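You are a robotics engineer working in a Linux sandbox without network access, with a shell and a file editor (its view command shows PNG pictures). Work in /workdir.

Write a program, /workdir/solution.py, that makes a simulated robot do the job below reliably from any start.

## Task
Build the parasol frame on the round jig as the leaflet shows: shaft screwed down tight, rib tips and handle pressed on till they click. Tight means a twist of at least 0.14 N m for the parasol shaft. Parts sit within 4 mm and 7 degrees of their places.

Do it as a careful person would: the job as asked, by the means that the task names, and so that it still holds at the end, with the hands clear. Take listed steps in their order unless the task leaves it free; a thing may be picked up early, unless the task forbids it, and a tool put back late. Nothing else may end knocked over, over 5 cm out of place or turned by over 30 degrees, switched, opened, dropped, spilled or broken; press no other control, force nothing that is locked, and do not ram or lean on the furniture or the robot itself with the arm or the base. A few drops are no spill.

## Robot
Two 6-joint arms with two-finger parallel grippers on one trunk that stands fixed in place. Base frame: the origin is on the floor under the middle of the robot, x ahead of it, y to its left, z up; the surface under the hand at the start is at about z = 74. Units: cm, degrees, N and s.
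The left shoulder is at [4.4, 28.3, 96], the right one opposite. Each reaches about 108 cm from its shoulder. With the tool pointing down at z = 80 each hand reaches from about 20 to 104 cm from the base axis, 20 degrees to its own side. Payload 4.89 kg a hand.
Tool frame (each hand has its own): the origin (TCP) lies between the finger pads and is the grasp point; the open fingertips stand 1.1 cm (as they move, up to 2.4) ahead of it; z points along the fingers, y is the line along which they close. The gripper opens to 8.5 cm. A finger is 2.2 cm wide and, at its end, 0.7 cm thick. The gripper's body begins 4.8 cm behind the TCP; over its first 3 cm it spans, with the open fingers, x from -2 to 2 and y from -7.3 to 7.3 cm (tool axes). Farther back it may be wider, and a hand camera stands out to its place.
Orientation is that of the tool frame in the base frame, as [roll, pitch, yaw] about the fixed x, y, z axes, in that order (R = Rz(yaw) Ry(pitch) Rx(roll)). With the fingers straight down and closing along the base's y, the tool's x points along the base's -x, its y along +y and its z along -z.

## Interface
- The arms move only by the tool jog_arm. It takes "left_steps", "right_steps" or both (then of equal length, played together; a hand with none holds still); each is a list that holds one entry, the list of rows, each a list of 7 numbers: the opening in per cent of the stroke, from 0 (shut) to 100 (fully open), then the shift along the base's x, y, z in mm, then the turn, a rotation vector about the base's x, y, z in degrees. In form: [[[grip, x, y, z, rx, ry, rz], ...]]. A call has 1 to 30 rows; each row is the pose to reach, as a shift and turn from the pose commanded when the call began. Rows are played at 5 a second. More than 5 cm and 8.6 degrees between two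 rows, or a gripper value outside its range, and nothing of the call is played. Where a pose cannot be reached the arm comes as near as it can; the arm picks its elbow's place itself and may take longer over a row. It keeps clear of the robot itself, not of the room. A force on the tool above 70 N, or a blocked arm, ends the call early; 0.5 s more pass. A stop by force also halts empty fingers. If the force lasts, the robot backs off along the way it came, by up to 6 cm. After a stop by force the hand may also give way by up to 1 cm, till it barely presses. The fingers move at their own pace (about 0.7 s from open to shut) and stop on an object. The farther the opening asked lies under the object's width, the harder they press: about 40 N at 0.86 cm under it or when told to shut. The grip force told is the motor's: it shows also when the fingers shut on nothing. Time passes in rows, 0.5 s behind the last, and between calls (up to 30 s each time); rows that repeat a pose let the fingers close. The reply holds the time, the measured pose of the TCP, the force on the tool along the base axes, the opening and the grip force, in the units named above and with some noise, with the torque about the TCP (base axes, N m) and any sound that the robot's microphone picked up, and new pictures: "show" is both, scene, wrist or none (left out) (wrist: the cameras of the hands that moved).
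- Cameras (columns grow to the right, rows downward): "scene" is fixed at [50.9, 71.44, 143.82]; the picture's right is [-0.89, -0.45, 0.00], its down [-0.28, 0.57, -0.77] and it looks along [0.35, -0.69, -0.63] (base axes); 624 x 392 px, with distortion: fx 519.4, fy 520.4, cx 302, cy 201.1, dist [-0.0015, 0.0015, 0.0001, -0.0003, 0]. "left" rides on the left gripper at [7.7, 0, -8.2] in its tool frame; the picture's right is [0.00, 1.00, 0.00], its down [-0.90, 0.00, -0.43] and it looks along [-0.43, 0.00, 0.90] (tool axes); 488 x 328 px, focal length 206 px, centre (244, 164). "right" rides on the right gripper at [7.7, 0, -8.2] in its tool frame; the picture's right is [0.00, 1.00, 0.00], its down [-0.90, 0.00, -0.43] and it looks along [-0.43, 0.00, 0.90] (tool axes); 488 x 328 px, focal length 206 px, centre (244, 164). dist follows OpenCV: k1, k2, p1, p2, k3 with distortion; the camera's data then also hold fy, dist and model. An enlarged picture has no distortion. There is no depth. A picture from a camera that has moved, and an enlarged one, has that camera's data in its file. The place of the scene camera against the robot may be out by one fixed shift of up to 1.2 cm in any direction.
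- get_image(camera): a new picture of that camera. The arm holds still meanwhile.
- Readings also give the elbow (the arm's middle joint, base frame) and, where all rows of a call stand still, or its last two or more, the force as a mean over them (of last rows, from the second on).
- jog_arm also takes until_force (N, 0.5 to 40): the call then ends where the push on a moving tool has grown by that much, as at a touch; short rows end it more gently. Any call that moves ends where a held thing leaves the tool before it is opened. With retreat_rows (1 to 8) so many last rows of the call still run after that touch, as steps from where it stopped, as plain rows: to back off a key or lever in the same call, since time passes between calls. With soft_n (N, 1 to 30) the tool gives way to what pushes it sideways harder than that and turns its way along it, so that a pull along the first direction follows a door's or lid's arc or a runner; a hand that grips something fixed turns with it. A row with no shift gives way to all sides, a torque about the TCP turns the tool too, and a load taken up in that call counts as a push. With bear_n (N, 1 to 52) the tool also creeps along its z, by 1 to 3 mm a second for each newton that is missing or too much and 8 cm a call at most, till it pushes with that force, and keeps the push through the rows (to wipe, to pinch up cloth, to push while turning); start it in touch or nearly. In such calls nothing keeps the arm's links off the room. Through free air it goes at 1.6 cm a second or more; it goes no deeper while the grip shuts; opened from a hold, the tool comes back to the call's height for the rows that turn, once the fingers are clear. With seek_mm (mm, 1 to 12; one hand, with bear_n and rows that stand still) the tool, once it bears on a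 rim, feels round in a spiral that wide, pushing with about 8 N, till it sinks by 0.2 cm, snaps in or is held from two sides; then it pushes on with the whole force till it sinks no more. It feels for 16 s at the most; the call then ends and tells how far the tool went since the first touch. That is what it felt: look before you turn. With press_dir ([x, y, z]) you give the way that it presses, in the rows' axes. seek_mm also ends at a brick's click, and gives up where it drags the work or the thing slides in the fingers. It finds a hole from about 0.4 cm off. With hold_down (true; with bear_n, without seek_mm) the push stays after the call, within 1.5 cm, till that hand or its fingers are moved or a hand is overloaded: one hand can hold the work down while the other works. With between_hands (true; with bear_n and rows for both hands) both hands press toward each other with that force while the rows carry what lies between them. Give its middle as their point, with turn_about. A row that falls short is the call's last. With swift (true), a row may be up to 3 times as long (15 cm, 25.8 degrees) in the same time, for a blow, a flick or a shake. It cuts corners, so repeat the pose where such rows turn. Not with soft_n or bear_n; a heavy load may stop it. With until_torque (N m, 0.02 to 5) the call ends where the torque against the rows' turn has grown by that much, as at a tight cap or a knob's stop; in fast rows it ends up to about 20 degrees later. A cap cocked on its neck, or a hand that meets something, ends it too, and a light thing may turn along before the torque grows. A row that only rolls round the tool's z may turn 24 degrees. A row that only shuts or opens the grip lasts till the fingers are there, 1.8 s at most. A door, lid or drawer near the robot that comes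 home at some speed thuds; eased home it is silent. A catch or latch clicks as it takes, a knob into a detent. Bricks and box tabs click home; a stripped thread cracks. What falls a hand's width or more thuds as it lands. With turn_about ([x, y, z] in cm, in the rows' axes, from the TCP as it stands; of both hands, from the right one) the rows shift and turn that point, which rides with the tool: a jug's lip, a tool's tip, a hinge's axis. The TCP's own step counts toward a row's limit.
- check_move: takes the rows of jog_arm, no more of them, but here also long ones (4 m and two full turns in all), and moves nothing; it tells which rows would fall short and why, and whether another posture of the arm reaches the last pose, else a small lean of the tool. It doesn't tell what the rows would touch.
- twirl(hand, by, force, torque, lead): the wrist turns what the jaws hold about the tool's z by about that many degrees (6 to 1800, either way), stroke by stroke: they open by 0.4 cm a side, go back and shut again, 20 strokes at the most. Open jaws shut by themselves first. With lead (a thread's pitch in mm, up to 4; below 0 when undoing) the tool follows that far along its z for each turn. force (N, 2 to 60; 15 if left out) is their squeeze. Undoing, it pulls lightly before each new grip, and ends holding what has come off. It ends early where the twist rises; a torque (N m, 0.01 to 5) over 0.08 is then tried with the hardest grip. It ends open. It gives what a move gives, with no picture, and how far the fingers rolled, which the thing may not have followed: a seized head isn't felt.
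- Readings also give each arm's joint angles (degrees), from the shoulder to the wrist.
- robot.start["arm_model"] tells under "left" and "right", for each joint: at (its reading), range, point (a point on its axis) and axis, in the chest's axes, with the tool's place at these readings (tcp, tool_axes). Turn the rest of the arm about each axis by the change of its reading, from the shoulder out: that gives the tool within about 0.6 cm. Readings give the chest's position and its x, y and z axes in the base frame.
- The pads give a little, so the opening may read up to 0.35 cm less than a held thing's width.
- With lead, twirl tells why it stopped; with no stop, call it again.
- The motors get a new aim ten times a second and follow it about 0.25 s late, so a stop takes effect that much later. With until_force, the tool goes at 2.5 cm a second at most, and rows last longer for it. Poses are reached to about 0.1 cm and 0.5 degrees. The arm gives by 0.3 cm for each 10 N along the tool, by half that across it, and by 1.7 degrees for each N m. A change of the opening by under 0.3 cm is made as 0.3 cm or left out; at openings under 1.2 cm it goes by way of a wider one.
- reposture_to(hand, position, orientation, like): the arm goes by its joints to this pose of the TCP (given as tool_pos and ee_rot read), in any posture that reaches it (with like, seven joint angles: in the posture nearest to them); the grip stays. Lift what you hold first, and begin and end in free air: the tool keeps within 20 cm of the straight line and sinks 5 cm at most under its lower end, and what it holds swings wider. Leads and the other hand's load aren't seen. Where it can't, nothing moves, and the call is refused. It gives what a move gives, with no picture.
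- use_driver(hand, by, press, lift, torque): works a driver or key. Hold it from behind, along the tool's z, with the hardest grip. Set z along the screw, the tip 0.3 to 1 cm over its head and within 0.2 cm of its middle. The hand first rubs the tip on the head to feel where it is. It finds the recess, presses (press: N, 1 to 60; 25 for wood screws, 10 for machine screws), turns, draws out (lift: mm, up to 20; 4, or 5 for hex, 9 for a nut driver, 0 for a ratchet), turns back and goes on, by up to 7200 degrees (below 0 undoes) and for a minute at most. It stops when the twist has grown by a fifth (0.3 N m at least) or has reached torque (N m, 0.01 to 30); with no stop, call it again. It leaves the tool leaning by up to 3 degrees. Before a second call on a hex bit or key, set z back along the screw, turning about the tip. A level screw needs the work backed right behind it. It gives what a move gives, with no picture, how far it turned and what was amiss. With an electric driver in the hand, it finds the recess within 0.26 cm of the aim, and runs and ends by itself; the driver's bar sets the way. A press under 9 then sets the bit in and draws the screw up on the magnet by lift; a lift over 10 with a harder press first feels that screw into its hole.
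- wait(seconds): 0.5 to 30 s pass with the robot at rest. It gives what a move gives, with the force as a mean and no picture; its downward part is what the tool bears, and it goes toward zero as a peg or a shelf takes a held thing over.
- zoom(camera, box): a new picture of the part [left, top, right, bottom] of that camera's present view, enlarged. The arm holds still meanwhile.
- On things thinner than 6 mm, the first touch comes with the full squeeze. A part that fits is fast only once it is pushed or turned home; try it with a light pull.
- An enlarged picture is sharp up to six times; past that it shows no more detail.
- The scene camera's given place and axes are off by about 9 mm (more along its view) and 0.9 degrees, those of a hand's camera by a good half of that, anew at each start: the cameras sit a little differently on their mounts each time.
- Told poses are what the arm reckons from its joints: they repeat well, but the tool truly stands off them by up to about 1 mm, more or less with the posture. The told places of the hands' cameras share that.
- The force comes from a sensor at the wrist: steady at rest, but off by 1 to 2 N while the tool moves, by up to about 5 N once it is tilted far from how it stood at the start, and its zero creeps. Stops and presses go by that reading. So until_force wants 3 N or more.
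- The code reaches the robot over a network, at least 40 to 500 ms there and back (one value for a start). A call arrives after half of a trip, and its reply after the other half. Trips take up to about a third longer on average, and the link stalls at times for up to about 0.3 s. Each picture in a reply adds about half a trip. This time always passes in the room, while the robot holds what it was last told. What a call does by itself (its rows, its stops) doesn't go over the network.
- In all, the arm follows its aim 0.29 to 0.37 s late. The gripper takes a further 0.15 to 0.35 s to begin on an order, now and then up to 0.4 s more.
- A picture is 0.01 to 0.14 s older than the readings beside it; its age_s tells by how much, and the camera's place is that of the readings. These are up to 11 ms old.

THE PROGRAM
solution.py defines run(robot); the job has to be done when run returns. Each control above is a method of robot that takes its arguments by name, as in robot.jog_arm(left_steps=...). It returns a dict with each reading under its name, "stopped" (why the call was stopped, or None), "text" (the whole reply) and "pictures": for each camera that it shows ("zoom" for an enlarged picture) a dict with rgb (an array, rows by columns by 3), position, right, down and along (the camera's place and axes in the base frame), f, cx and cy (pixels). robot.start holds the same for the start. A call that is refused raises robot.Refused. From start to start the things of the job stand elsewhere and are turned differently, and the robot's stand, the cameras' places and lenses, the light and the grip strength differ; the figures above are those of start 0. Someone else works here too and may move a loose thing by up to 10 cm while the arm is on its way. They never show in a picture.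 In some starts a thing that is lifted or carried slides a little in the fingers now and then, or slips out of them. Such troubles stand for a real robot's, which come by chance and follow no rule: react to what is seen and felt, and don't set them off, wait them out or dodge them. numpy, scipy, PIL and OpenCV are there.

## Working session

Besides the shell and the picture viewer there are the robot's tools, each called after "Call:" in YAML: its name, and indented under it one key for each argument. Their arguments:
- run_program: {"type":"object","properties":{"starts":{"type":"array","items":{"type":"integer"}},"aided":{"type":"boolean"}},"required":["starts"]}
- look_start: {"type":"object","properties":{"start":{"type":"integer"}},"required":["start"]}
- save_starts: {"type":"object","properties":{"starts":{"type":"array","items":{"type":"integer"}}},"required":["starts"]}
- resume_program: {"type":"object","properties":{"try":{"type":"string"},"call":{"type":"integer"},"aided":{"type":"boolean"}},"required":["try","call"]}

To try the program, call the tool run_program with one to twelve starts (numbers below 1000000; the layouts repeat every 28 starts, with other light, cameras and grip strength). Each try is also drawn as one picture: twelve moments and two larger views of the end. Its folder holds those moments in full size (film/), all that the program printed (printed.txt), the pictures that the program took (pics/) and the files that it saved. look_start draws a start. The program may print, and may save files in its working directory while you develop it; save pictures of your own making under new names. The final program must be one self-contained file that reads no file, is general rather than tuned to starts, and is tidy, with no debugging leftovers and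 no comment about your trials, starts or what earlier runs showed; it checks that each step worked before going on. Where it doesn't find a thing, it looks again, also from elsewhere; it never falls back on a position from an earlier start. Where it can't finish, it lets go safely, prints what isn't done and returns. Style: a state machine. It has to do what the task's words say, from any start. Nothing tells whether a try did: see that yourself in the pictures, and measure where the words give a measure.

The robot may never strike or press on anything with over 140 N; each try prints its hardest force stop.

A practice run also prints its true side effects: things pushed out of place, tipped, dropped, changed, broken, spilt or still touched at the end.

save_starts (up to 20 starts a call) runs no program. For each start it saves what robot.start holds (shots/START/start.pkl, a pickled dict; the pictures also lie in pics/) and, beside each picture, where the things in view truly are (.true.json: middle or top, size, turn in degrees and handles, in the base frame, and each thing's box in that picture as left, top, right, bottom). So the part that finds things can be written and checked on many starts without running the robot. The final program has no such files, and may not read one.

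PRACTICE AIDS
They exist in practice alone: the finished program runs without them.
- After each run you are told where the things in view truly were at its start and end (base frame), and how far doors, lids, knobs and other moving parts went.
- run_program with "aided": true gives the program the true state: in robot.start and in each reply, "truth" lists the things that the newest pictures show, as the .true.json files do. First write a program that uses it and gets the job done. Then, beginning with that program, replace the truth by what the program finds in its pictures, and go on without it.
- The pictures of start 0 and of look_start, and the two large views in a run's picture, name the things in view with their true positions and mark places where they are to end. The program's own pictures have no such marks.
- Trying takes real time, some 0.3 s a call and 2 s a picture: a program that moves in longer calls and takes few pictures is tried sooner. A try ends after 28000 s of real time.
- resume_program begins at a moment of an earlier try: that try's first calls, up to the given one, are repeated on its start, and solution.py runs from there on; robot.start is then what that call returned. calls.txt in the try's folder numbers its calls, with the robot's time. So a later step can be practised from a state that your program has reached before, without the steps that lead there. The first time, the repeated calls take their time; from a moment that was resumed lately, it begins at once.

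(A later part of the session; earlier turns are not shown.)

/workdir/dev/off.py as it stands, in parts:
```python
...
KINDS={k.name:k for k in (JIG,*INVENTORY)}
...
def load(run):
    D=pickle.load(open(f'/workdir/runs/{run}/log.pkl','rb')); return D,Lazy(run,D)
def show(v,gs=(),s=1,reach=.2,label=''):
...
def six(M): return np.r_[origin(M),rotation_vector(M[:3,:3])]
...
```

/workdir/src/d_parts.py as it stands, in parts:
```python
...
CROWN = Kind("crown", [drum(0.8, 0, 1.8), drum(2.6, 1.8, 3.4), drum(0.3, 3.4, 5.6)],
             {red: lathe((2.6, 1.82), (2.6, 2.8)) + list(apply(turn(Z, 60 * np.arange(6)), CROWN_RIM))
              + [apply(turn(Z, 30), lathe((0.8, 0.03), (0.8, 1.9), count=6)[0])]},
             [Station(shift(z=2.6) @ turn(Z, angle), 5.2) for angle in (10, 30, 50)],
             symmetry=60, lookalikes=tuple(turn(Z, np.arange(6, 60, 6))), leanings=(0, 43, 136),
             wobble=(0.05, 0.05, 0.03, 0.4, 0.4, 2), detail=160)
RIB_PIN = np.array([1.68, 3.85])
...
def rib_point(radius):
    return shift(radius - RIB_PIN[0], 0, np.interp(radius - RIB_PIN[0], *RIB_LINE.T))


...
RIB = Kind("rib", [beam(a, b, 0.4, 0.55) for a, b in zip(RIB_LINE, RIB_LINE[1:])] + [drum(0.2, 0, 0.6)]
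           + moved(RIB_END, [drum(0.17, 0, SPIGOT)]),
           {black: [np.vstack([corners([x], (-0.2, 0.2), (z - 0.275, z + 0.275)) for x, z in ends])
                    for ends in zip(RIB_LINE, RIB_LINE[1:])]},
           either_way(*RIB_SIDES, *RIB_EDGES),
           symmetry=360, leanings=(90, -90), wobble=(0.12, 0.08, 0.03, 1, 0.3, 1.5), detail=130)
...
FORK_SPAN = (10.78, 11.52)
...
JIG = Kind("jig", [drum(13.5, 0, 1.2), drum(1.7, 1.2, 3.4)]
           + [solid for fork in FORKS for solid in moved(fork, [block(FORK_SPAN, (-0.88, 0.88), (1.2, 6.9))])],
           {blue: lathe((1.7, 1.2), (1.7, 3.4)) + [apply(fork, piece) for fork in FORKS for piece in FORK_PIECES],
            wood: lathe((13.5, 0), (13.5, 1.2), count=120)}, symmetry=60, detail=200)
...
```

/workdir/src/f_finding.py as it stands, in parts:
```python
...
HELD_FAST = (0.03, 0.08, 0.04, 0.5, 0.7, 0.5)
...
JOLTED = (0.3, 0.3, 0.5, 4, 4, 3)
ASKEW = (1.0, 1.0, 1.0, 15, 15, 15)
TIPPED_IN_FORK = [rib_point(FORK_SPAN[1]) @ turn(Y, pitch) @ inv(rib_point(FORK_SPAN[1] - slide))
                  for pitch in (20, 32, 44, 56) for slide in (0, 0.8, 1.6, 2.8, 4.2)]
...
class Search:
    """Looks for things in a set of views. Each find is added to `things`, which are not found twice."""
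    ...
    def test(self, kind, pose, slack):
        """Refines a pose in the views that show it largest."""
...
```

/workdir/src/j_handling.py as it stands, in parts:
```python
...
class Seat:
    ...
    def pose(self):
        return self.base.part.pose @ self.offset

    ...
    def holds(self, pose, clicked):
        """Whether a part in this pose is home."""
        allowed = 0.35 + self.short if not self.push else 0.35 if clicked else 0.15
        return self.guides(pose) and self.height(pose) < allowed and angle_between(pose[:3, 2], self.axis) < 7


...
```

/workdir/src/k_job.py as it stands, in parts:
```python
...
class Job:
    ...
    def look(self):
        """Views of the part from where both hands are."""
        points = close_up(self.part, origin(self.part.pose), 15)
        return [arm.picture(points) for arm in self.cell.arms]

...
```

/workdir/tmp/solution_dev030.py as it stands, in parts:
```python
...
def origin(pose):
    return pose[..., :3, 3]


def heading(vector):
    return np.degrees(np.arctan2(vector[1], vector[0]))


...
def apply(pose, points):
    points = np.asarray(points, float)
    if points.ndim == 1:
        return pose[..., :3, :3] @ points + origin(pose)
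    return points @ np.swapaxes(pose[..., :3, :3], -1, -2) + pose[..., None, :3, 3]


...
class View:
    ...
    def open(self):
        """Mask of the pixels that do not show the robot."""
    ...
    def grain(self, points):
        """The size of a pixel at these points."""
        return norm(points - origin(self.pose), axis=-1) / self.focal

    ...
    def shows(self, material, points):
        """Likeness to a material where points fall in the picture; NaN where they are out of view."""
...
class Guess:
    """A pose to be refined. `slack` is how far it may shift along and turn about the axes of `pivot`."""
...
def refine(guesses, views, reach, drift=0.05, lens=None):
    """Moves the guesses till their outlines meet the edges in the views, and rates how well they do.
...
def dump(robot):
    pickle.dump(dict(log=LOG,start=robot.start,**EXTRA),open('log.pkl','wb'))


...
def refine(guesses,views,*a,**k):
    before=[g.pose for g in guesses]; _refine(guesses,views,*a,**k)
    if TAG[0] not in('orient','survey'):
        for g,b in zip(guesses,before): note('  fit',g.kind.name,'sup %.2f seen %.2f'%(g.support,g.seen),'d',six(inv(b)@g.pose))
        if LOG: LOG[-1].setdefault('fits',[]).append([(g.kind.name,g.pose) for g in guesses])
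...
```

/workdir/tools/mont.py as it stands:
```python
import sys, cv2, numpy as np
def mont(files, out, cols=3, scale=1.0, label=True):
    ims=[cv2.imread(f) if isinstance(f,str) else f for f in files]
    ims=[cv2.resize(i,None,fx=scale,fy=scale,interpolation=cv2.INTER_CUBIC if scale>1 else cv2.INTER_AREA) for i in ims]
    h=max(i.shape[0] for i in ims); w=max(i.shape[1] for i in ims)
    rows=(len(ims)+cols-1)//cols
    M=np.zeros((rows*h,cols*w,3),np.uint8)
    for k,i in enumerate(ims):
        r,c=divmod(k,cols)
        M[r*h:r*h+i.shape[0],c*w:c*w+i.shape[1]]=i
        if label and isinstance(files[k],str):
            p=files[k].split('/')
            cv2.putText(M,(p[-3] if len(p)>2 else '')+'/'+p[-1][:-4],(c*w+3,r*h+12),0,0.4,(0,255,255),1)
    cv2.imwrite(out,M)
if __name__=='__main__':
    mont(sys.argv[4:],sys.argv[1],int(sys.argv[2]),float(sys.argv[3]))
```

```bash
cd /workdir; cat > tmp/c1.py <<'E'
# per-view support at CHECK; survey support of the ribs after the last
exec(open('/workdir/dev/off.py').read())
import os
runs=sorted(os.path.basename(r) for p in sys.argv[2:] for r in glob.glob('/workdir/runs/'+p)); C=[]; S=[]
for run in runs:
    D,V=load(run); L=D['log']
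    for i,l in enumerate(L):
        if l['tag']=='check' and l.get('fits'):
            n,p=l['fits'][0][0]; vs=[V[i-1],V[i]]; K=KINDS[n]
            part=min((t for t in vs[0].things if t.kind is K),key=lambda t:norm(origin(t.pose)-origin(p))); ar=[s for t in vs[0].things if t is not part for s in t.solids]
            r=[]
            for views in(vs,vs[:1],vs[1:]):
                g=Guess(K,p,(.01,)*6,around=ar); refine([g],views,.3,drift=.08); r+=[g.support,g.seen]
            C.append((run,i,n,np.array(r)))
            if n=='rib' and i+1<len(L) and L[i+1]['tag']=='survey':
                j=i+1
                while j<len(L) and L[j]['tag']=='survey': j+=1
                vs=V[i+1:min(j,i+27)]; things=[t for t in vs[0].things if t.kind in(JIG,CROWN,RIB)]; jig=things[0]
                ribs=[t for t in things if t.kind is RIB and norm((origin(t.pose)-origin(jig.pose))[:2])<2.2]
                for rib in ribs:
                    s=Search(vs,(np.array([60,-60,74.]),np.array([62,-58,74.])),[t for t in things if t is not rib]); g=s.test(RIB,rib.pose,JOLTED)
                    S.append((run,i,np.r_[g.support,g.seen,six(inv(rib.pose)@g.pose)]))
pickle.dump((C,S),open(sys.argv[1],'wb'))
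E
(OMP_NUM_THREADS=1 timeout 570 python3 tmp/c1.py tmp/g.pkl '039_*' '030_*' > tmp/a.out 2>&1 &  OMP_NUM_THREADS=1 timeout 570 python3 tmp/c1.py tmp/h.pkl '040_*' '028_*' > tmp/b.out 2>&1; wait); cat tmp/a.out tmp/b.out
python3 - <<'E'
import pickle,numpy as np
np.set_printoptions(precision=2,suppress=True,linewidth=200)
a,b=[pickle.load(open(f'/workdir/tmp/{n}.pkl','rb')) for n in 'gh']; C=a[0]+b[0]; S=a[1]+b[1]
mn=lambda r:min([r[k] for k in(2,4) if r[k+1]>.3]+[1])
R=[c for c in C if c[2]=='rib']; print(len(R),np.percentile([c[3][0] for c in R],[1,2,5,10,50]))
for c in sorted(R,key=lambda c:mn(c[3]))[:7]: print(c)
for c in sorted([c for c in C if c[2]!='rib'],key=lambda c:mn(c[3]))[:4]: print(c)
print(len(S),np.percentile([s[2][0] for s in S],[1,2,5,10,50]))
for s in sorted(S,key=lambda s:s[2][0])[:10]: print(s)
E
```

```text
289 [0.6  0.67 0.73 0.77 0.85]
('040_start132', 98, 'rib', array([0.47, 1.88, 0.86, 0.96, 0.06, 0.92]))
('028_start52', 77, 'rib', array([0.59, 1.77, 0.42, 0.91, 0.77, 0.86]))
('028_start79', 63, 'rib', array([0.55, 1.64, 0.46, 0.82, 0.65, 0.82]))
('040_start133', 91, 'rib', array([0.68, 1.65, 0.48, 0.87, 0.9 , 0.77]))
('028_start70', 91, 'rib', array([0.69, 1.69, 0.48, 0.91, 0.93, 0.78]))
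('030_start80', 52, 'rib', array([0.64, 1.75, 0.48, 0.91, 0.81, 0.83]))
('040_start136', 59, 'rib', array([0.65, 1.83, 0.5 , 0.91, 0.8 , 0.92]))
('039_start105', 146, 'rib tip', array([0.05, 1.97, 0.09, 0.97, 0.  , 1.  ]))
('040_start133', 121, 'keeper disc', array([0.71, 1.94, 0.43, 0.94, 0.97, 1.  ]))
('040_start129', 121, 'keeper disc', array([0.72, 1.89, 0.99, 0.94, 0.45, 0.94]))
('040_start139', 110, 'shaft', array([0.72, 1.93, 0.94, 0.93, 0.52, 1.  ]))
286 [0.47 0.51 0.58 0.63 0.77]
('030_start81', 100, array([ 0.08,  4.09, -0.04,  0.32, -0.07,  1.44,  1.55, -1.33]))
('030_start83', 125, array([ 0.38,  5.18, -0.16, -0.01, -0.05,  1.61,  0.16,  0.78]))
('028_start124', 80, array([ 0.47,  3.6 , -0.2 , -0.02, -0.01,  0.  , -0.02,  0.24]))
('039_start111', 80, array([ 0.47,  3.62, -0.21, -0.01, -0.03, -0.25, -0.03,  0.02]))
('030_start101', 110, array([ 0.48,  5.3 ,  0.07, -0.13, -0.09, -0.97, -0.41,  0.21]))
('030_start83', 125, array([ 0.5 ,  5.42,  0.03,  0.08,  0.06,  0.91, -0.09,  0.35]))
('040_start133', 98, array([ 0.51,  3.51, -0.09, -0.04,  0.16, -1.1 ,  0.16, -0.41]))
('039_start108', 107, array([ 0.53,  3.99, -0.14, -0.07, -0.02,  0.99,  0.16,  0.48]))
('030_start101', 110, array([ 0.54,  4.98, -0.13,  0.03, -0.01, -1.11,  0.32, -0.18]))
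('039_start108', 107, array([ 0.54,  3.91, -0.01, -0.11, -0.12, -1.86, -1.04, -0.08]))
```

```bash
cd /workdir; cat > tmp/c2.py <<'E'
exec(open('/workdir/dev/off.py').read())
D,V=load('040_start132'); vs=V[99:117]; things=[t for t in vs[0].things if t.kind in(JIG,CROWN,RIB)]
for rib in [t for t in things if t.kind is RIB]:
    s=Search(vs,(np.array([60,-60,74.]),np.array([62,-58,74.])),[t for t in things if t is not rib]); g=s.test(RIB,rib.pose,JOLTED)
    print(origin(rib.pose),'%.0f'%heading(rib.pose[:3,0]),np.r_[g.support,g.seen,six(inv(rib.pose)@g.pose)])
    if abs(heading(rib.pose[:3,0])+150)<5:
        t=time.time(); print(np.array([s.test(RIB,rib.pose@u,ASKEW).rating for u in TIPPED_IN_FORK]),time.time()-t)
        m=rib.middle; w=[v for v in vs if np.isfinite(v.shows(green,apply(rib.pose,RIB.points))).mean()>.4]; w.sort(key=lambda v:v.grain(m))
        mont([show(v,[g],2,label='%.3f'%v.grain(m)) for v in w[:6]],'/workdir/tmp/m.png',3,.45)
E
python3 tmp/c2.py
```

```text
[82.14 -5.81 77.8 ] -90 [ 0.75  3.56 -0.22 -0.02  0.18  1.91  0.91  0.82]
[82.14 -2.21 77.8 ] 90 [ 0.78  2.87 -0.25  0.    0.1   3.85  0.62  0.62]
[80.58 -4.91 77.8 ] -150 [  0.76   2.44   0.67  -0.06  -2.34  -1.45 -15.97  -0.83]
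[0.1  0.1  0.49 0.68 0.56 0.07 0.07 0.07 0.07 0.52 0.07 0.07 0.08 0.08 0.05 0.08 0.07 0.07 0.06 0.05] 1.7068159580230713
[83.7  -3.11 77.8 ] 30 [ 0.89  2.32 -0.05  0.02  0.16  1.85  0.29  0.49]
[83.7  -4.91 77.8 ] -30 [ 0.9   3.19 -0.02 -0.02  0.18  0.48  0.28  0.45]
[80.58 -3.11 77.8 ] 150 [ 0.67  3.32 -0.12  0.    0.18 -2.99  0.41 -1.02]
```

View /workdir/tmp/m.png

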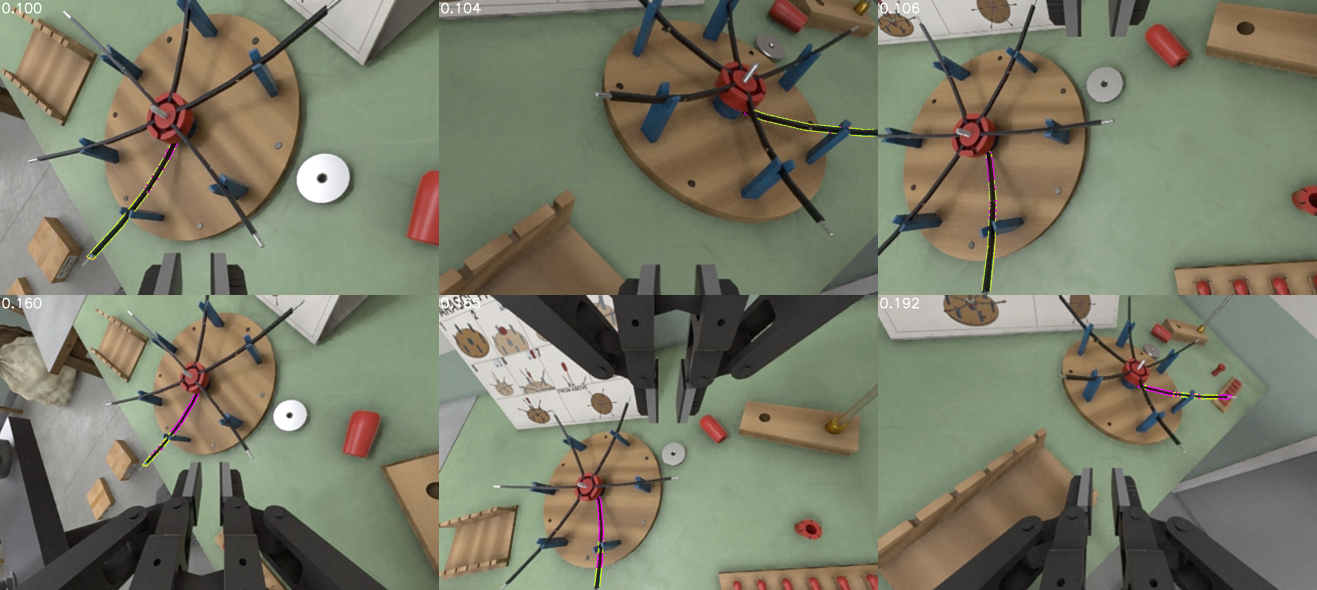

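```bash
cd /workdir; python3 - <<'E'
import pickle,numpy as np
a,b=[pickle.load(open(f'/workdir/tmp/{n}.pkl','rb')) for n in 'gh']; S=np.array([s[2] for s in a[1]+b[1]])
p=S[:,2:5]; f=p+np.cross(np.radians(S[:,5:]),[9.1,0,2.1]); print(np.sort(np.maximum(np.linalg.norm(p,axis=1),np.linalg.norm(f,axis=1)))[-8:].round(2),np.sort(S[:,1])[:5].round(2))
E
tools/e <<'E'
sub('f_','''left its place, or lies too high at the crown or the fork."""''','''left its place, at the crown or at the fork."""''',
'''        rise = max(((guess.pose - rib.pose) @ rib_point(radius))[2, 3] for radius in (RIB_PIN[0], FORK_SPAN[0]))
        return guess.seen > 1 and (guess.support < 0.22 or rise > 0.55)
''','''        off = max(norm(origin((guess.pose - rib.pose) @ rib_point(radius))) for radius in (RIB_PIN[0], FORK_SPAN[0]))
        return guess.seen > 1 and (guess.support < 0.3 or off > 0.6)
''','''def match_ends(''','''def denies(view, guess):
    """Whether a view that should show a good part of a guess does not."""
    alone = replace(guess, slack=HELD_FAST)
    refine([alone], [view], 0.3, drift=0.08)
    return alone.seen > 0.3 and alone.support < 0.25


def match_ends(''')
sub('k_','''        refine([guess], self.look(), 0.5, drift=0.08)
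        if guess.support < 0.45 or not seat.holds(guess.pose, self.cell.clicks):
''','''        views = self.look()
        refine([guess], views, 0.5, drift=0.08)
        shown = guess.support > 0.45 and not any(denies(view, guess) for view in views)
        if not (shown and seat.holds(guess.pose, self.cell.clicks)):
''')
E
grep -nE '^[A-Z_]+ call|!!|leg' runs/040_start128/trace.txt | grep -A9 'leg right keeper' | cut -c1-130
```

```text
[0.3  0.31 0.31 0.32 0.33 0.49 0.58 2.44] [1.21 1.6  1.69 1.77 1.85]
429:  leg right keeper disc w 4.8 c 2.0 lean 50.0 51.0 [109.27 -27.23  73.93] [82.2   0.91 78.93]
430:PICK call 287 t 792.1
442:HOVER call 297 t 815.6
443:INSERT call 297 t 815.6
445:  !! the right arm stopped on its way: stopped in row 7 (right hand): the held thing left the tool; the commanded pose is now 
446:RECOVER call 298 t 824.2
448:SURVEY call 299 t 825.5
495:PLAN call 344 t 912.1
496:  !! a keeper disc is not in sight
497:RECOVER call 344 t 912.1
```

```bash
cd /workdir && ls && ls src bak | head -60 && wc -l src/*.py && cp -r src bak/src_16 && ls runs | tail -30
```

```text
__pycache__
bak
dev
pics
runs
shots
solution.py
src
start0
tmp
tools
bak:
src_01
src_02
src_03
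src_04
src_05
src_06
src_07
src_08
src_09
src_10
src_11
src_12
src_13
src_14
src_15

src:
a_geometry.py
b_robot_model.py
c_colours.py
d_parts.py
e_vision.py
f_finding.py
g_motion.py
h_survey.py
i_planning.py
j_handling.py
k_job.py
   213 src/a_geometry.py
    98 src/b_robot_model.py
    49 src/c_colours.py
   187 src/d_parts.py
   205 src/e_vision.py
   273 src/f_finding.py
   355 src/g_motion.py
    89 src/h_survey.py
   241 src/i_planning.py
   389 src/j_handling.py
   387 src/k_job.py
  2486 total
033_start81
034_start81
035_start81
036_start81
037_start81
038_start81
039_start102
039_start103
039_start104
039_start105
039_start106
039_start107
039_start108
039_start109
039_start110
039_start111
039_start126
039_start127
040_start128
040_start129
040_start130
040_start131
040_start132
040_start133
040_start134
040_start135
040_start136
040_start137
040_start138
040_start139
```

```bash
cd /workdir && cat tmp/d5.py && OMP_NUM_THREADS=1 timeout 200 python3 tmp/d5.py 040_start128 299 603 "101.9,-11.2,74.7" 6
```

```text
exec(open('/workdir/dev/off.py').read())
run=sys.argv[1]; a,b=int(sys.argv[2]),int(sys.argv[3]); m=np.array(eval(sys.argv[4]),float)
D,L=load(run)
idx=[i for i,l in enumerate(D['log']) if a<l['call']<=b]
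vs=[(i,L[i]) for i in idx]
vs=[(i,v) for i,v in vs if np.isfinite(v.shows(green,m+ring(3,0,8))).mean()>.7]
vs.sort(key=lambda x:x[1].grain(m))
mont([show(v,[],2,label=f'{i} {v.tag} {v.call}') for i,v in vs[:int(sys.argv[5])]],'/workdir/tmp/m.png',3,.62)
```

View /workdir/tmp/m.png

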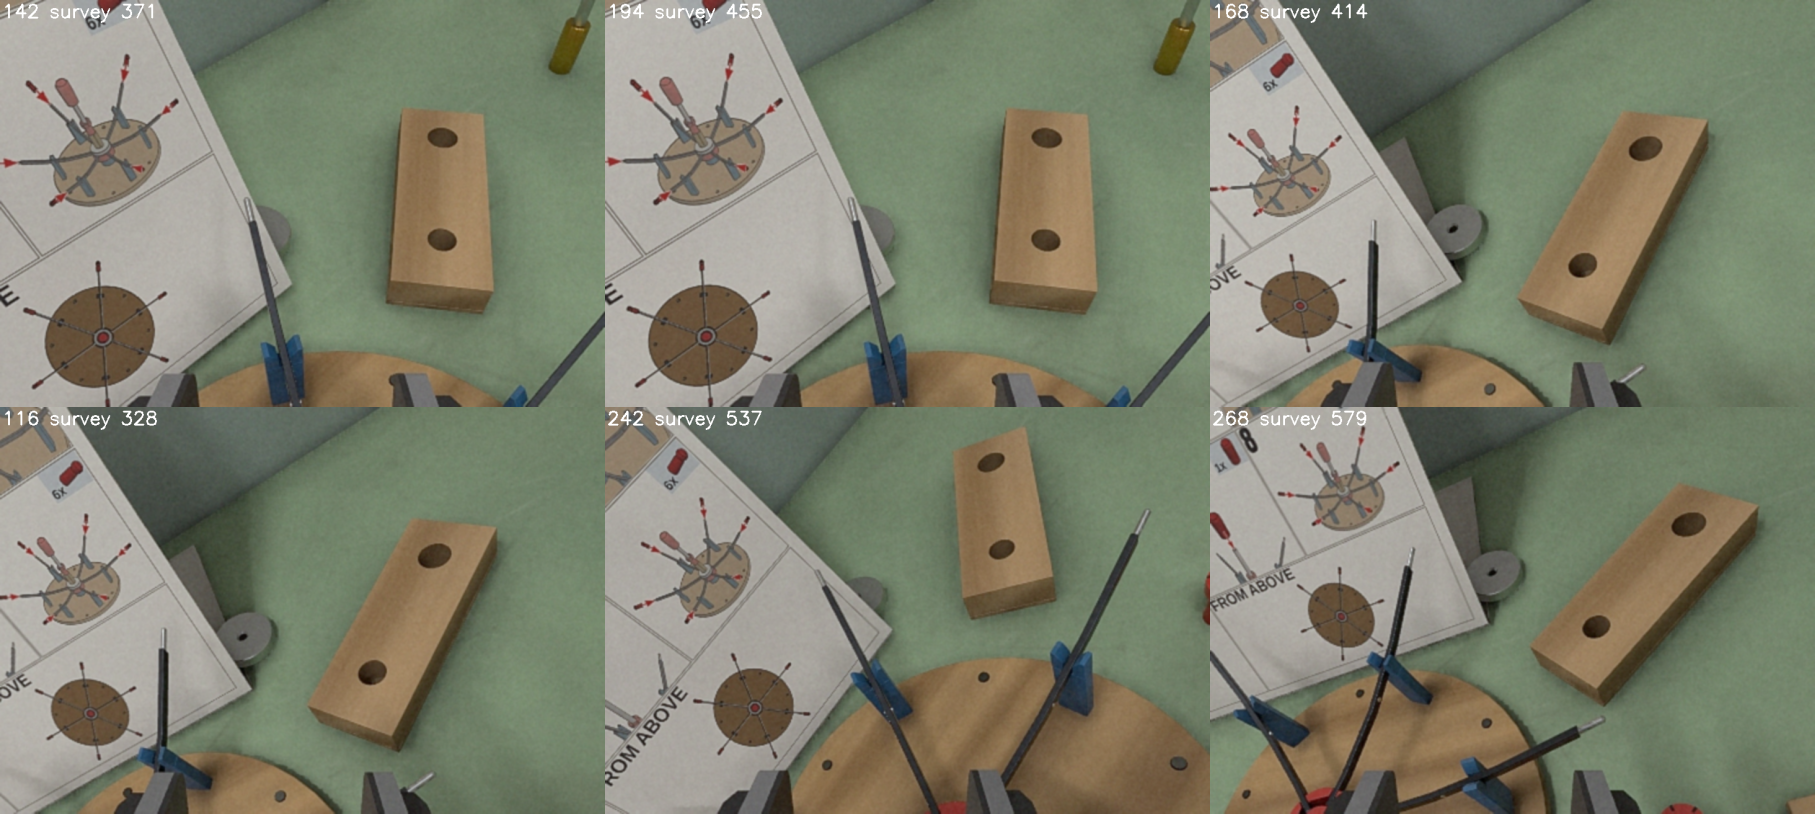

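```bash
cd /workdir && cat src/f_finding.py src/h_survey.py src/c_colours.py
```

```text
# ---------------------------------------------------------------- finding things on the table

GRID = 0.25
FARTHEST_X = 113.0
BERTHED = (0.3, 0.3, 0.06, 0.5, 0.5, 1)
RESTING = (1.0, 1.0, 0.06, 0.3, 0.3, 15)
HELD_FAST = (0.03, 0.08, 0.04, 0.5, 0.7, 0.5)
SLID = (0.4, 0.1, 0.4, 0.7, 6, 0.7)
JOLTED = (0.3, 0.3, 0.5, 4, 4, 3)
ASKEW = (1.0, 1.0, 1.0, 15, 15, 15)
TIPPED_IN_FORK = [rib_point(FORK_SPAN[1]) @ turn(Y, pitch) @ inv(rib_point(FORK_SPAN[1] - slide))
                  for pitch in (20, 32, 44, 56) for slide in (0, 0.8, 1.6, 2.8, 4.2)]
BEFORE_AND_PAST_ENDS = np.array([[apply(end, np.outer(np.linspace(0.12, 1, 8), way))
                                  for end in (rib_point(1.42) @ turn(Y, -90), RIB_END)] for way in (-Z, Z)])


def lattice(low, high, level, step):
    xs, ys = np.meshgrid(np.arange(low[0], high[0], step), np.arange(low[1], high[1], step), indexing="ij")
    return np.stack([xs, ys, np.full(xs.shape, float(level))], -1)


def fuse(material, views, points, doubt=1e-12):
    """Mean likeness of points to a material. Near and steep views count most; `doubt` fades what few of them show."""
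    total, weight = 0, doubt
    for view in views:
        values, rays = view.shows(material, points), origin(view.pose) - points
        trust = np.isfinite(values) * np.abs(rays[..., 2]) / (rays ** 2).sum(-1) ** 2
        total, weight = total + trust * np.nan_to_num(values), weight + trust
    return (total / weight).astype(np.float32)


def table_corners(views, level):
    """The near right and the far left corner of the green top."""
    points = lattice((10, -110), (160, 110), level, 0.5)
    mask = cv2.morphologyEx((fuse(green, views, points) > 0.5).astype(np.uint8), cv2.MORPH_OPEN, np.ones((5, 5)))
    count, labels, sizes, _ = cv2.connectedComponentsWithStats(mask)
    if count < 2:
        raise Trouble("the table is not in sight")
    top = np.isin(labels, 1 + np.flatnonzero(sizes[1:, 4] > 0.3 * sizes[1:, 4].max()))
    rows, columns = (np.flatnonzero(sums > 0.25 * sums.max()) for sums in (top.sum(1), top.sum(0)))
    return points[rows[0], columns[0]], points[rows[-1], columns[-1]]


def stencil(pieces):
    """Weights that tell the footprint of convex pieces from a band round it."""
    half = int(max(np.abs(piece[:, :2]).max() for piece in pieces) / GRID) + 5
    inside = np.zeros((2 * half + 1,) * 2, np.uint8)
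    for piece in pieces:
        cv2.fillConvexPoly(inside, cv2.convexHull(np.rint(half + piece[:, 1::-1] / GRID).astype(np.int32)), 1)
    band = cv2.dilate(inside, cv2.getStructuringElement(cv2.MORPH_ELLIPSE, (7, 7))) - inside
    return (inside / inside.sum() - band / band.sum()).astype(np.float32)


def peaks(score, radius):
    """Where a chart of scores is highest, and where else it comes close to that, away from its border."""
    border = int(np.ceil(0.2 * radius / GRID))
    score = np.pad(score[border:-border, border:-border], border)
    tops = np.where(score == maximum_filter(score, int(2 * radius / GRID) + 1), score, 0).ravel()
    best, *others = np.argsort(tops)[:-4:-1]
    return [np.unravel_index(i, score.shape) for i in [best] + [i for i in others if tops[i] > 0.75 * tops[best]]]


def match(kind, pose, slack, views, around, drift=0.06):
    """The guess that fits the views best near a pose or near one of its lookalikes."""
    def fit(start):
        guess = Guess(kind, start, slack, around=around)
        if views:
            refine([guess], views, np.clip(0.12 * kind.radius, 0.6, 3), drift)
        return guess

    first = fit(pose)
    others = [fit(first.pose @ lookalike) for lookalike in kind.lookalikes if first.rating > 0.25]
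    best = max([first] + others, key=lambda guess: guess.rating)
    best.pose = kind.spun_like(best.pose, pose)
    return best


def denies(view, guess):
    """Whether a view that should show a good part of a guess does not."""
    alone = replace(guess, slack=HELD_FAST)
    refine([alone], [view], 0.3, drift=0.08)
    return alone.seen > 0.3 and alone.support < 0.25


def match_ends(rib, views, marks):
    """Slides the guess of a rib along its arc till its ends meet those in the last view, which is from the side.

    The guesses of the marks fix that camera's place. All views should show black up to the ends and not past them.
    """
    def fit(angle):
        pose = centre @ turn(Y, angle) @ inv(RIB_ARC_CENTRE)
        guess = Guess(RIB_ENDS, pose, (0, 0, 0, 0, 1, 0), centre, rib.around)
        refine([guess, *map(replace, marks)], views[-1:], 0.8, drift=0.1)
        falls = [np.subtract(*view.shows(black, apply(guess.pose, BEFORE_AND_PAST_ENDS))) for view in views]
        credit = 0 if angle else 0.12 / max(guess.seen, 0.1)
        return guess.support + np.maximum(np.nan_to_num(falls).mean(-1), 0).sum() / 4 + credit, guess

    centre = rib.pose @ RIB_ARC_CENTRE
    return max(map(fit, 1.2 * np.arange(-3, 4)), key=itemgetter(0))[1]


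def chords(points, length, count, random):
    """Random frames that stand at one of the points, with their x toward another that is about a length away."""
    starts = random.choice(points, count)
    ways = random.choice(points, (12, count)) - random.normal(starts, 0.05)
    along = unit(ways[np.abs(norm(ways, axis=2) - length).argmin(0), np.arange(count)])
    across = unit(np.cross(along, random.normal(size=(count, 3))))
    return frame(starts, np.stack([along, across, np.cross(along, across)], -1))


def leaders(scores, poses, most):
    """The poses by falling score, with no more than `most` from any one patch of the table."""
    poses, counts = poses[np.argsort(-scores)], defaultdict(itertools.count)
    return poses[[next(counts[x, y]) < most for x, y, _ in origin(poses) // 6]]


def distinct(kind, scores, poses, most):
    """The best scored poses that differ from each other."""
    kept, centred = [], frame(kind.middle)
    for i in np.argsort(scores)[::-1]:
        if scores[i] < 0.1 or len(kept) == most:
            break
        if not any(within(kind.spun_like(poses[i], other) @ centred, other @ centred, 1.2, 25) for other in kept):
            kept.append(poses[i])
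    return kept


class Search:
    """Looks for things in a set of views. Each find is added to `things`, which are not found twice."""

    def __init__(self, views, table, things, drift=0.06):
        self.views, self.corners, self.things, self.drift = views, table, things, drift
        self.table = lattice(*table, table[0][2], GRID)
        self.maps = {}

    @property
    def solids(self):
        return [solid for thing in self.things for solid in thing.solids]

    def floor(self):
        """The table's points, raised to the tops of the holders on it."""
        points = self.table.copy()
        for top in (thing.solids[0] for thing in self.things if not thing.kind.stations):
            points[gaps([top], self.table + 0.3 * Z, 0) < 0, 2] = origin(top.pose)[2] + top.half[2]
        return points

    def chart(self, kind, material, floor, height):
        """Likeness to a material at a height over the floor, without what known things account for."""
        height = min(height, 2.5)
        points = floor + height * Z
        if not kind.stations:
            return fuse(material, self.views, points) * (floor[..., 2] == self.table[..., 2])
        if (material, height) not in self.maps:
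            self.maps[material, height] = fuse(material, self.views, points)
        alike = [solid for thing in self.things if material in thing.kind.shapes for solid in thing.solids]
        return self.maps[material, height] * (gaps(alike, points, 0.3) > 0)

    def sightings(self, kind):
        """Resting poses whose footprints stand out in the charts."""
        floor, found = self.floor(), []
        for leaning in kind.leanings:
            rests, rated = kind.rests(leaning, min(ROUND, np.degrees(0.45 / min(kind.radius, 8)))), []
            charts = {material: self.chart(kind, material, floor, apply(rests[0], np.vstack(pieces))[:, 2].mean())
                      for material, pieces in kind.shapes.items()}
            for rest in rests:
                score = sum(cv2.filter2D(charts[material], -1, stencil([apply(rest, piece) for piece in pieces]))
                            for material, pieces in kind.shapes.items())
                rated += [(score[peak], frame(floor[peak]) @ rest) for peak in peaks(score, kind.radius)]
            found += distinct(kind, *zip(*rated), 2 + 6 // len(kind.leanings))
        return found

    def strays(self, kind, spot, step=0.25, count=40000):
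        """Poses in any attitude round a spot that fill space of the kind's colours in which nothing known stands."""
        near, far = np.minimum(self.corners, [FARTHEST_X, np.inf, np.inf])
        low, high = np.clip([spot - 17 - kind.radius, spot + 17 + kind.radius], near, far)
        points = np.stack([lattice(low, high + step, low[2] + height, step) for height in np.arange(0, 11, step)])
        space = np.max([[fuse(material, self.views, layer, 4e-5) for layer in points] for material in kind.shapes], 0)
        space[space > 0.2] *= gaps(self.solids, points[space > 0.2], 0.15) > 0
        seeds = points[space - uniform_filter(space, int((2 * np.ptp(kind.points, axis=0).min() + 1) / step)) > 0.27]
        if not len(seeds):
            return []
        space **= 2
        random, reach = np.random.default_rng(0), np.ptp(kind.points, axis=0) / 2 + 1
        probes = random.uniform(-reach, reach, (20000, 3))
        outside = gaps(kind.solids, probes + kind.middle, 0)
        inner, band = probes[outside < -0.08][:50], probes[np.abs(outside - 0.6) < 0.2][:50]

        def score(poses):
            inside, around = (map_coordinates(space, (apply(poses, each) - low).T[[2, 0, 1]] / step, order=1).T.mean(-1)
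                              for each in (inner, band))
            return inside - around

        poses = chords(seeds, 0.7 * kind.radius, count, random) @ inv(chords(inner, 0.7 * kind.radius, count, random))
        poses = poses[angle_between(poses[:, :3, 2], Z) < max(kind.leanings) + 60]
        poses = leaders(np.concatenate([score(some) for some in np.array_split(poses, 10)]), poses, 30)[:240]
        for spread in np.geomspace(0.5, 0.05, 20):
            shifts, turns = random.normal(0, spread, (2, 40, 3)) * np.linspace(0, 1, 40)[:, None]
            turns = Rotation.from_rotvec(turns * reach / reach.max() / 1.5).as_matrix()
            trials = poses[:, None] @ frame(shifts * reach / 2, turns)
            poses = trials[np.arange(len(poses)), score(trials).argmax(1)]
        poses = leaders(score(poses), poses, 8)
        return distinct(kind, score(poses), poses @ frame(-kind.middle), 12)

    def vacant(self, kind, poses):
        """Those of the poses that no known thing of the kind takes up."""
        taken = [thing.pose for thing in self.things if thing.kind is kind]
        return [pose for pose in poses if all(norm(origin(pose - other)) > 1 for other in taken)]

    def berths(self, kind):
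        poses = [thing.pose @ berth for thing in self.things for berth in thing.kind.berths.get(kind, [])]
        return self.vacant(kind, poses)

    def test(self, kind, pose, slack):
        """Refines a pose in the views that show it largest."""
        middle = apply(pose, kind.middle)
        views = [view for view in self.views if np.isfinite(view.shows(green, apply(pose, kind.points))).mean() > 0.4]
        views.sort(key=lambda view: view.grain(middle))
        coarsest = max([kind.radius / 60] + [1.5 * view.grain(middle) for view in views[:2]])
        views = [view for view in views if view.grain(middle) < coarsest][:4 + int(kind.radius / 4)]
        return match(kind, pose, slack, views, self.solids, self.drift)

    def unseated(self, rib):
        """Whether the views show that a fitted rib has left its place, at the crown or at the fork."""
        others = Search(self.views, self.corners, [thing for thing in self.things if thing is not rib])
        guess = others.test(RIB, rib.pose, JOLTED)
        off = max(norm(origin((guess.pose - rib.pose) @ rib_point(radius))) for radius in (RIB_PIN[0], FORK_SPAN[0]))
        return guess.seen > 1 and (guess.support < 0.3 or off > 0.6)

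    def plausible(self, guess):
        """Whether a guess is over the table, outside of the known things, and resting on something."""
        body = carried(guess.kind, guess.pose)
        (front, right, level), (back, left, _), (xs, ys, zs, radii) = *self.corners, body.T
        room = gaps(guess.around, body[:, :3], 0)
        free = (xs < back - 1.2) & (ys > right + 1) & (room > 0)
        borne = (np.minimum(room, zs - level) - radii).min() < 0.6
        return free.mean() > 0.85 and xs.mean() > front + 0.4 and ys.mean() < left - 0.4 and borne

    def without(self, solids):
        """The same search with some solids masked out of the views."""
        return Search([view.without(grown(solids, 0.25)) for view in self.views], self.corners, self.things)

    def astray(self, kind, seats, spot):
        """Guesses at the seats and round a spot. Known things of like colours and the jig's forks are masked out."""
        alike = [thing for thing in self.things if thing.kind.shapes.keys() & kind.shapes.keys()]
        clear = self.without([solid for thing in alike for solid in thing.solids])
        poses = clear.without(posts(self.things)).strays(kind, spot)
        poses += [shift(z=0.4) @ pose for pose in self.sightings(kind)]
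        guesses = [guess for pose in poses if self.plausible(guess := clear.test(kind, pose, ASKEW))
                   and self.test(kind, guess.pose, HELD_FAST).rating > 0.35]
        upsets = TIPPED_IN_FORK if kind is RIB else []
        return guesses + [self.test(kind, seat @ upset, ASKEW)
                          for seat in self.vacant(kind, seats) for upset in [frame(), *upsets]]

    def right_way_round(self, rib):
        """A rib's bar looks the same end for end; the bright spigot tells how it lies."""
        poses = rib @ RIB_CHORD @ turn(Z, [0, 180]) @ inv(RIB_CHORD)
        return poses[fuse(steel, self.views, apply(poses @ RIB_END, np.outer([0.3, 0.6, 0.9], Z))).sum(1).argmax()]

    def find(self, kind, seats=(), spot=None):
        """The best supported thing of a kind, or None. If one was lost at a spot, it need not lie flat."""
        berthed = [guess for pose in self.berths(kind) if (guess := self.test(kind, pose, BERTHED)).rating > 0.4]
        resting = berthed or [guess for pose in self.sightings(kind)
                              if (guess := self.test(kind, pose, RESTING)).rating > 0.52 and self.plausible(guess)]
        need, astray = max([0.52] + [guess.rating + 0.06 for guess in resting]), []
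        if spot is not None and not berthed and need < 0.92:
            astray = [guess for guess in self.astray(kind, seats, spot) if guess.rating > need]
        if not resting + astray:
            return None
        pose = max(resting + astray, key=lambda guess: guess.rating).pose
        if kind is RIB and not berthed:
            pose = self.right_way_round(pose)
        self.things.append(Thing(kind, pose, bool(astray)))
        return self.things[-1]
# ---------------------------------------------------------------- getting to know the workplace

TABLE_HEIGHT = 74.0
TALLEST_THING = 27.0
CALIBRATION_AIMS = [(-18, 0, 0), (-14, 28, 0), (-14, -28, 0), (-20, 0, 0), (-5, 30, 0), (-5, -30, 0), (-18, 0, 0)]
INVENTORY = {LEAFLET: 1, RACK: 1, STAND: 1, TRAY: 1,
             CROWN: 1, HANDLE: 1, RUNNER: 1, SHAFT: 1, KEEPER: 1, TIP: 6, RIB: 6}


def novelty(cameras, used):
    """How far camera poses are from the most alike of those used before, in cm and degrees."""
    return np.min([norm(origin(cameras) - origin(pose), axis=-1) + angle_between(cameras[..., :3, 2], pose[:3, 2])
                   + 0.3 * angle_between(cameras[..., :3, 0], pose[:3, 0]) for pose in used] or [0], axis=0)


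def furnish(cell, views, level):
    """Takes the table's place from the views. It stands in a corner, with a door frame before it in the right wall."""
    (front, right, _), (back, _, _) = cell.table = table_corners(views, level)
    cell.furniture = [block((0, 200), (-200, 200), (0, level)), block((back, 200), (-200, 200), (0, 250)),
                      block((0, 200), (-200, right), (0, 250)), block((0, front - 6), (-200, right + 3), (0, 250))]


def unexplored(cell):
    """A stand-in for whatever may be on the table."""
    near, far = cell.table
    return Thing(Kind("unknown", [block(*zip(near, far + TALLEST_THING * Z))], {}), frame())


def orient(cell, spread):
    """Finds the table and the jig from places that vary by `spread`, and calibrates both hand cameras on the jig."""
    overview = [arm.first_view for arm in cell.arms]
    for arm in cell.arms:
        arm.opening = 1.5
        arm.travel(frame([68, -20 * arm.sign, 114] + spread * cell.random.uniform([-1, -1, 0], 1)) @ DOWN)
        overview.append(arm.picture())
        arm.lens.balance(overview[-1].raw)
    furnish(cell, overview, TABLE_HEIGHT)
    jig = Search(overview, cell.table, [], drift=0.6).find(JIG)
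    if jig is None:
        raise Trouble("the jig is not in sight")
    cell.things, guesses = [unexplored(cell)], []
    for arm in cell.arms:
        arm.other.park()
        views = []
        for aim in CALIBRATION_AIMS:
            used = [view.pose for view in views]
            arm.face(jig.middle, (38, 44, 52),
                     lambda cameras: (lean(cameras) / 40) ** 2 - novelty(cameras, used) / 20, aim)
            views.append(arm.picture(apply(jig.pose, JIG.points)))
        guesses.append(Guess(JIG, jig.pose, (2, 2, 0.3, 0, 0, 5)))
        for reach in (1.2, 0.3):
            refine(guesses[-1:], views, reach, lens=arm.lens)
        if guesses[-1].support < 0.6:
            raise Trouble(f"the {arm.side} camera's pictures of the jig do not agree")
    offset, rotation = difference(guesses[1].pose, guesses[0].pose)
    jig.pose = about(jig.middle, twist(np.r_[offset, rotation] / 2)) @ guesses[0].pose
    return jig


def survey(cell, jig, fitted, earlier, seats, spot):
    """Looks over the whole table, from other camera poses than the `earlier` ones, and finds the loose things anew.

    If a part for one of the `seats` was lost at a `spot`, that is looked at more closely. Returns the camera poses.
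    """
    known = [thing for thing in cell.things if thing.kind in INVENTORY]
    (_, right, level), (_, left, _) = cell.table
    patches = [shift(jig.middle[0], y, level) for y in np.linspace(left - 22, right + 16, 9)]
    patches += [] if spot is None else list(frame(np.clip(spot + ring(4, 0, 4), *cell.table) + 3 * Z))
    views, used = [], []
    for patch in sorted(patches, key=lambda patch: -patch[1, 3]):
        arm = cell.left if patch[1, 3] > jig.middle[1] else cell.right
        arm.other.park()
        arm.face(origin(patch), (36, 42, 48),
                 lambda cameras: ((lean(cameras) - 28) / 13) ** 2 + cameras[..., 2, 3] / 20
                 - novelty(cameras, earlier + used) / 30)
        views += [arm.picture(), arm.picture(apply(patch, ring(13, 0)))]
        used.append(views[-1].pose)
    furnish(cell, views, origin(jig.pose)[2])
    search = Search(views, cell.table, [jig] + fitted)
    if all(thing.kind is not KEEPER for thing in fitted):
        search.things = [thing for thing in search.things if not (thing.kind is RIB and search.unseated(thing))]
    for kind, count in INVENTORY.items():
        for _ in range(count - sum(thing.kind is kind for thing in search.things)):
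            poses = [seat.pose for seat in seats if seat.kind is kind]
            if not search.find(kind, poses, spot if poses else None):
                search.things += [thing for thing in known if thing.kind is kind and not kind.stations]
                break
    cell.things = search.things
    return used
# ---------------------------------------------------------------- colours
# Each function tells, from 0 to 1, how well balanced (r, g, b) values fit a material.

TABLE_COLOUR = np.array([98.0, 115.0, 89.0])


def ramp(value, zero, one):
    return np.clip((value - zero) / (one - zero), 0, 1)


def red(r, g, b):
    return ramp(r / np.maximum(g, b), 1.2, 1.6) * ramp((r - g) / np.maximum(r - b, 1), 0.62, 0.8)


def blue(r, g, b):
    return ramp(b / r, 1.2, 1.6) * ramp(b / g, 1.0, 1.2)


def green(r, g, b):
    return ramp(g / r, 1.03, 1.11) * ramp(b / g, 0.91, 0.84)


def wood(r, g, b):
    return ramp(r / g, 1.03, 1.17) * ramp(b / g, 0.92, 0.82) * ramp(b / g, 0.35, 0.5) * (1 - red(r, g, b))


def brass(r, g, b):
    return ramp(b / g, 0.55, 0.42) * ramp(r / g, 1.7, 1.45) * ramp(g, 20, 35)


def steel(r, g, b):
    return ramp(b / g, 0.82, 0.9) * ramp(np.abs(r / g - 1), 0.2, 0.12) * ramp(g, 35, 55)


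def mirror(r, g, b):
    """Polished steel, seen from above. From the side it shows what is round it, and only contrast tells its edges."""
    return steel(r, g, b)


def paper(r, g, b):
    return ramp(r / g, 0.92, 0.98) * ramp(b / g, 0.8, 0.88) * ramp(g, 35, 55)


def black(r, g, b):
    return ramp(g, 105, 75) * ramp((b + 20) / (np.maximum(r, g) + 20), 0.82, 0.9) * ramp(b / r, 1.55, 1.3)


def likeness(material, colours):
    return material(*np.moveaxis(colours + 3, -1, 0))
```

```bash
cd /workdir && cat tmp/d3.py && cat dev/off.py && tools/tr 040_start128 285 345 s | head -80
```

```text
exec(open('/workdir/dev/off.py').read())
for run in sys.argv[1:]:
    D,L=load(run)
    groups=[];cur=[]
    first=min(D['snaps'])
    idx=[i for i,l in enumerate(D['log']) if l['call']<=first and l['tag']=='survey']
    views=[L[i] for i in idx[-18:]]
    S=D['snaps'][first]
    old=[Thing(KINDS[n],np.array(p)) for n,p in S['things']]
    s=Search(views,np.array(S['table']),old[:1]); t0=time.process_time()
    for kind,count in INVENTORY.items():
        for _ in range(count):
            if not s.find(kind): break
    msg=[]
    for a,b,tag in((s.things,old,'new'),(old,s.things,'old')):
        for t in a:
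            if not any(o.kind is t.kind and within(t.kind.spun_like(t.pose,o.pose),o.pose,.4,6) for o in b): msg.append((tag,t.kind.name,t.middle,angle_between(t.pose[:3,2],Z).round()))
    print(run,len(s.things),len(old),round(time.process_time()-t0),msg,flush=True)
import glob,pickle,sys,time,json
for f in sorted(glob.glob('/workdir/src/*.py')): exec(compile(open(f).read(),f,'exec'))
sys.path.insert(0,'/workdir/tools')
from mont import mont
np.set_printoptions(precision=2,suppress=True,linewidth=200)
KINDS={k.name:k for k in (JIG,*INVENTORY)}
class Lazy:
    def __init__(s,run,D): s.run,s.D=run,D
    def __len__(s): return len(s.D['log'])
    def __getitem__(s,i):
        if isinstance(i,slice): return [s[j] for j in range(*i.indices(len(s)))]
        D=s.D; l=dict(D['log'][i])
        if 'img' in l:
            n,a,b=l['img']; f=open(f'/workdir/runs/{s.run}/{n}','rb'); f.seek(a); l['rgb']=cv2.imdecode(np.frombuffer(f.read(b),'u1'),1)
        elif 'rgb' not in l: l['rgb']=np.zeros((328,488,3),'u1')
        class Rb: start=dict(D['start'],**l['read'])
        c=Cell(Rb); v=View(l,Lens(*l['lens']),c.left.solids+c.right.solids); v.tag=l['tag']; v.side=l['side']; v.read=l['read']; v.cell=c; v.call=l.get('call'); v.truth=l.get('truth')
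        v.things=[Thing(KINDS[n],p) for n,p in l['things'] if n in KINDS]; return v
def load(run):
    D=pickle.load(open(f'/workdir/runs/{run}/log.pkl','rb')); return D,Lazy(run,D)
def show(v,gs=(),s=1,reach=.2,label=''):
    im=cv2.resize((255*np.clip(v.rgb[...,::-1]/230,0,1)**.8).astype('u1'),None,fx=s,fy=s,interpolation=cv2.INTER_CUBIC)
    for g in gs:
        if isinstance(g,Thing): g=Guess(g.kind,g.pose,RESTING,around=[x for t in gs if t is not g for x in moved(t.pose,t.kind.solids)])
        P,F,O,_=g.edges(v,np.zeros(3),reach)
        for p,f,o in zip(P,F,O):
            cv2.circle(im,tuple(np.round((v.pixels(p)+.5)*s-.5).astype(int).tolist()),1 if s>1 else 0,(0,255,255) if o==o else (255,0,255),-1)
            if o==o and s>1: cv2.circle(im,tuple(np.round((v.pixels(p+o*f)+.5)*s-.5).astype(int).tolist()),0,(255,255,0))
    if v.pose[2,1]>0: im=im[::-1,::-1].copy()
    cv2.putText(im,label,(3,14*s),0,.5*s,(255,255,255),s)
    return im
def six(M): return np.r_[origin(M),rotation_vector(M[:3,:3])]
def truths(n):
    T={}
    for f in glob.glob(f'/workdir/shots/{n%28}/pics/*.true.json'):
        for t in json.load(open(f))['things']: T[t['name'],tuple(t['centre'])]=t
    return list(T.values())
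 leg right keeper disc w 4.8 c 2.0 lean 50.0 51.0 [109.27 -27.23 73.93] [82.2 .91 78.93]
PICK call 287 t 792.1
 fit keeper disc sup .95 seen 1.00 d [-.05 .14 -.13 .02 -.2 . ]
HOVER call 297 t 815.6
INSERT call 297 t 815.6
 !! the right arm stopped on its way: stopped in row 7 (right hand): the held thing left the tool; the commanded pose is now the measured one
RECOVER call 298 t 824.2
SURVEY call 299 t 825.5
 found keeper disc None
 !! a keeper disc is not in sight
RECOVER call 344 t 912.1
SURVEY call 344 t 912.1
```

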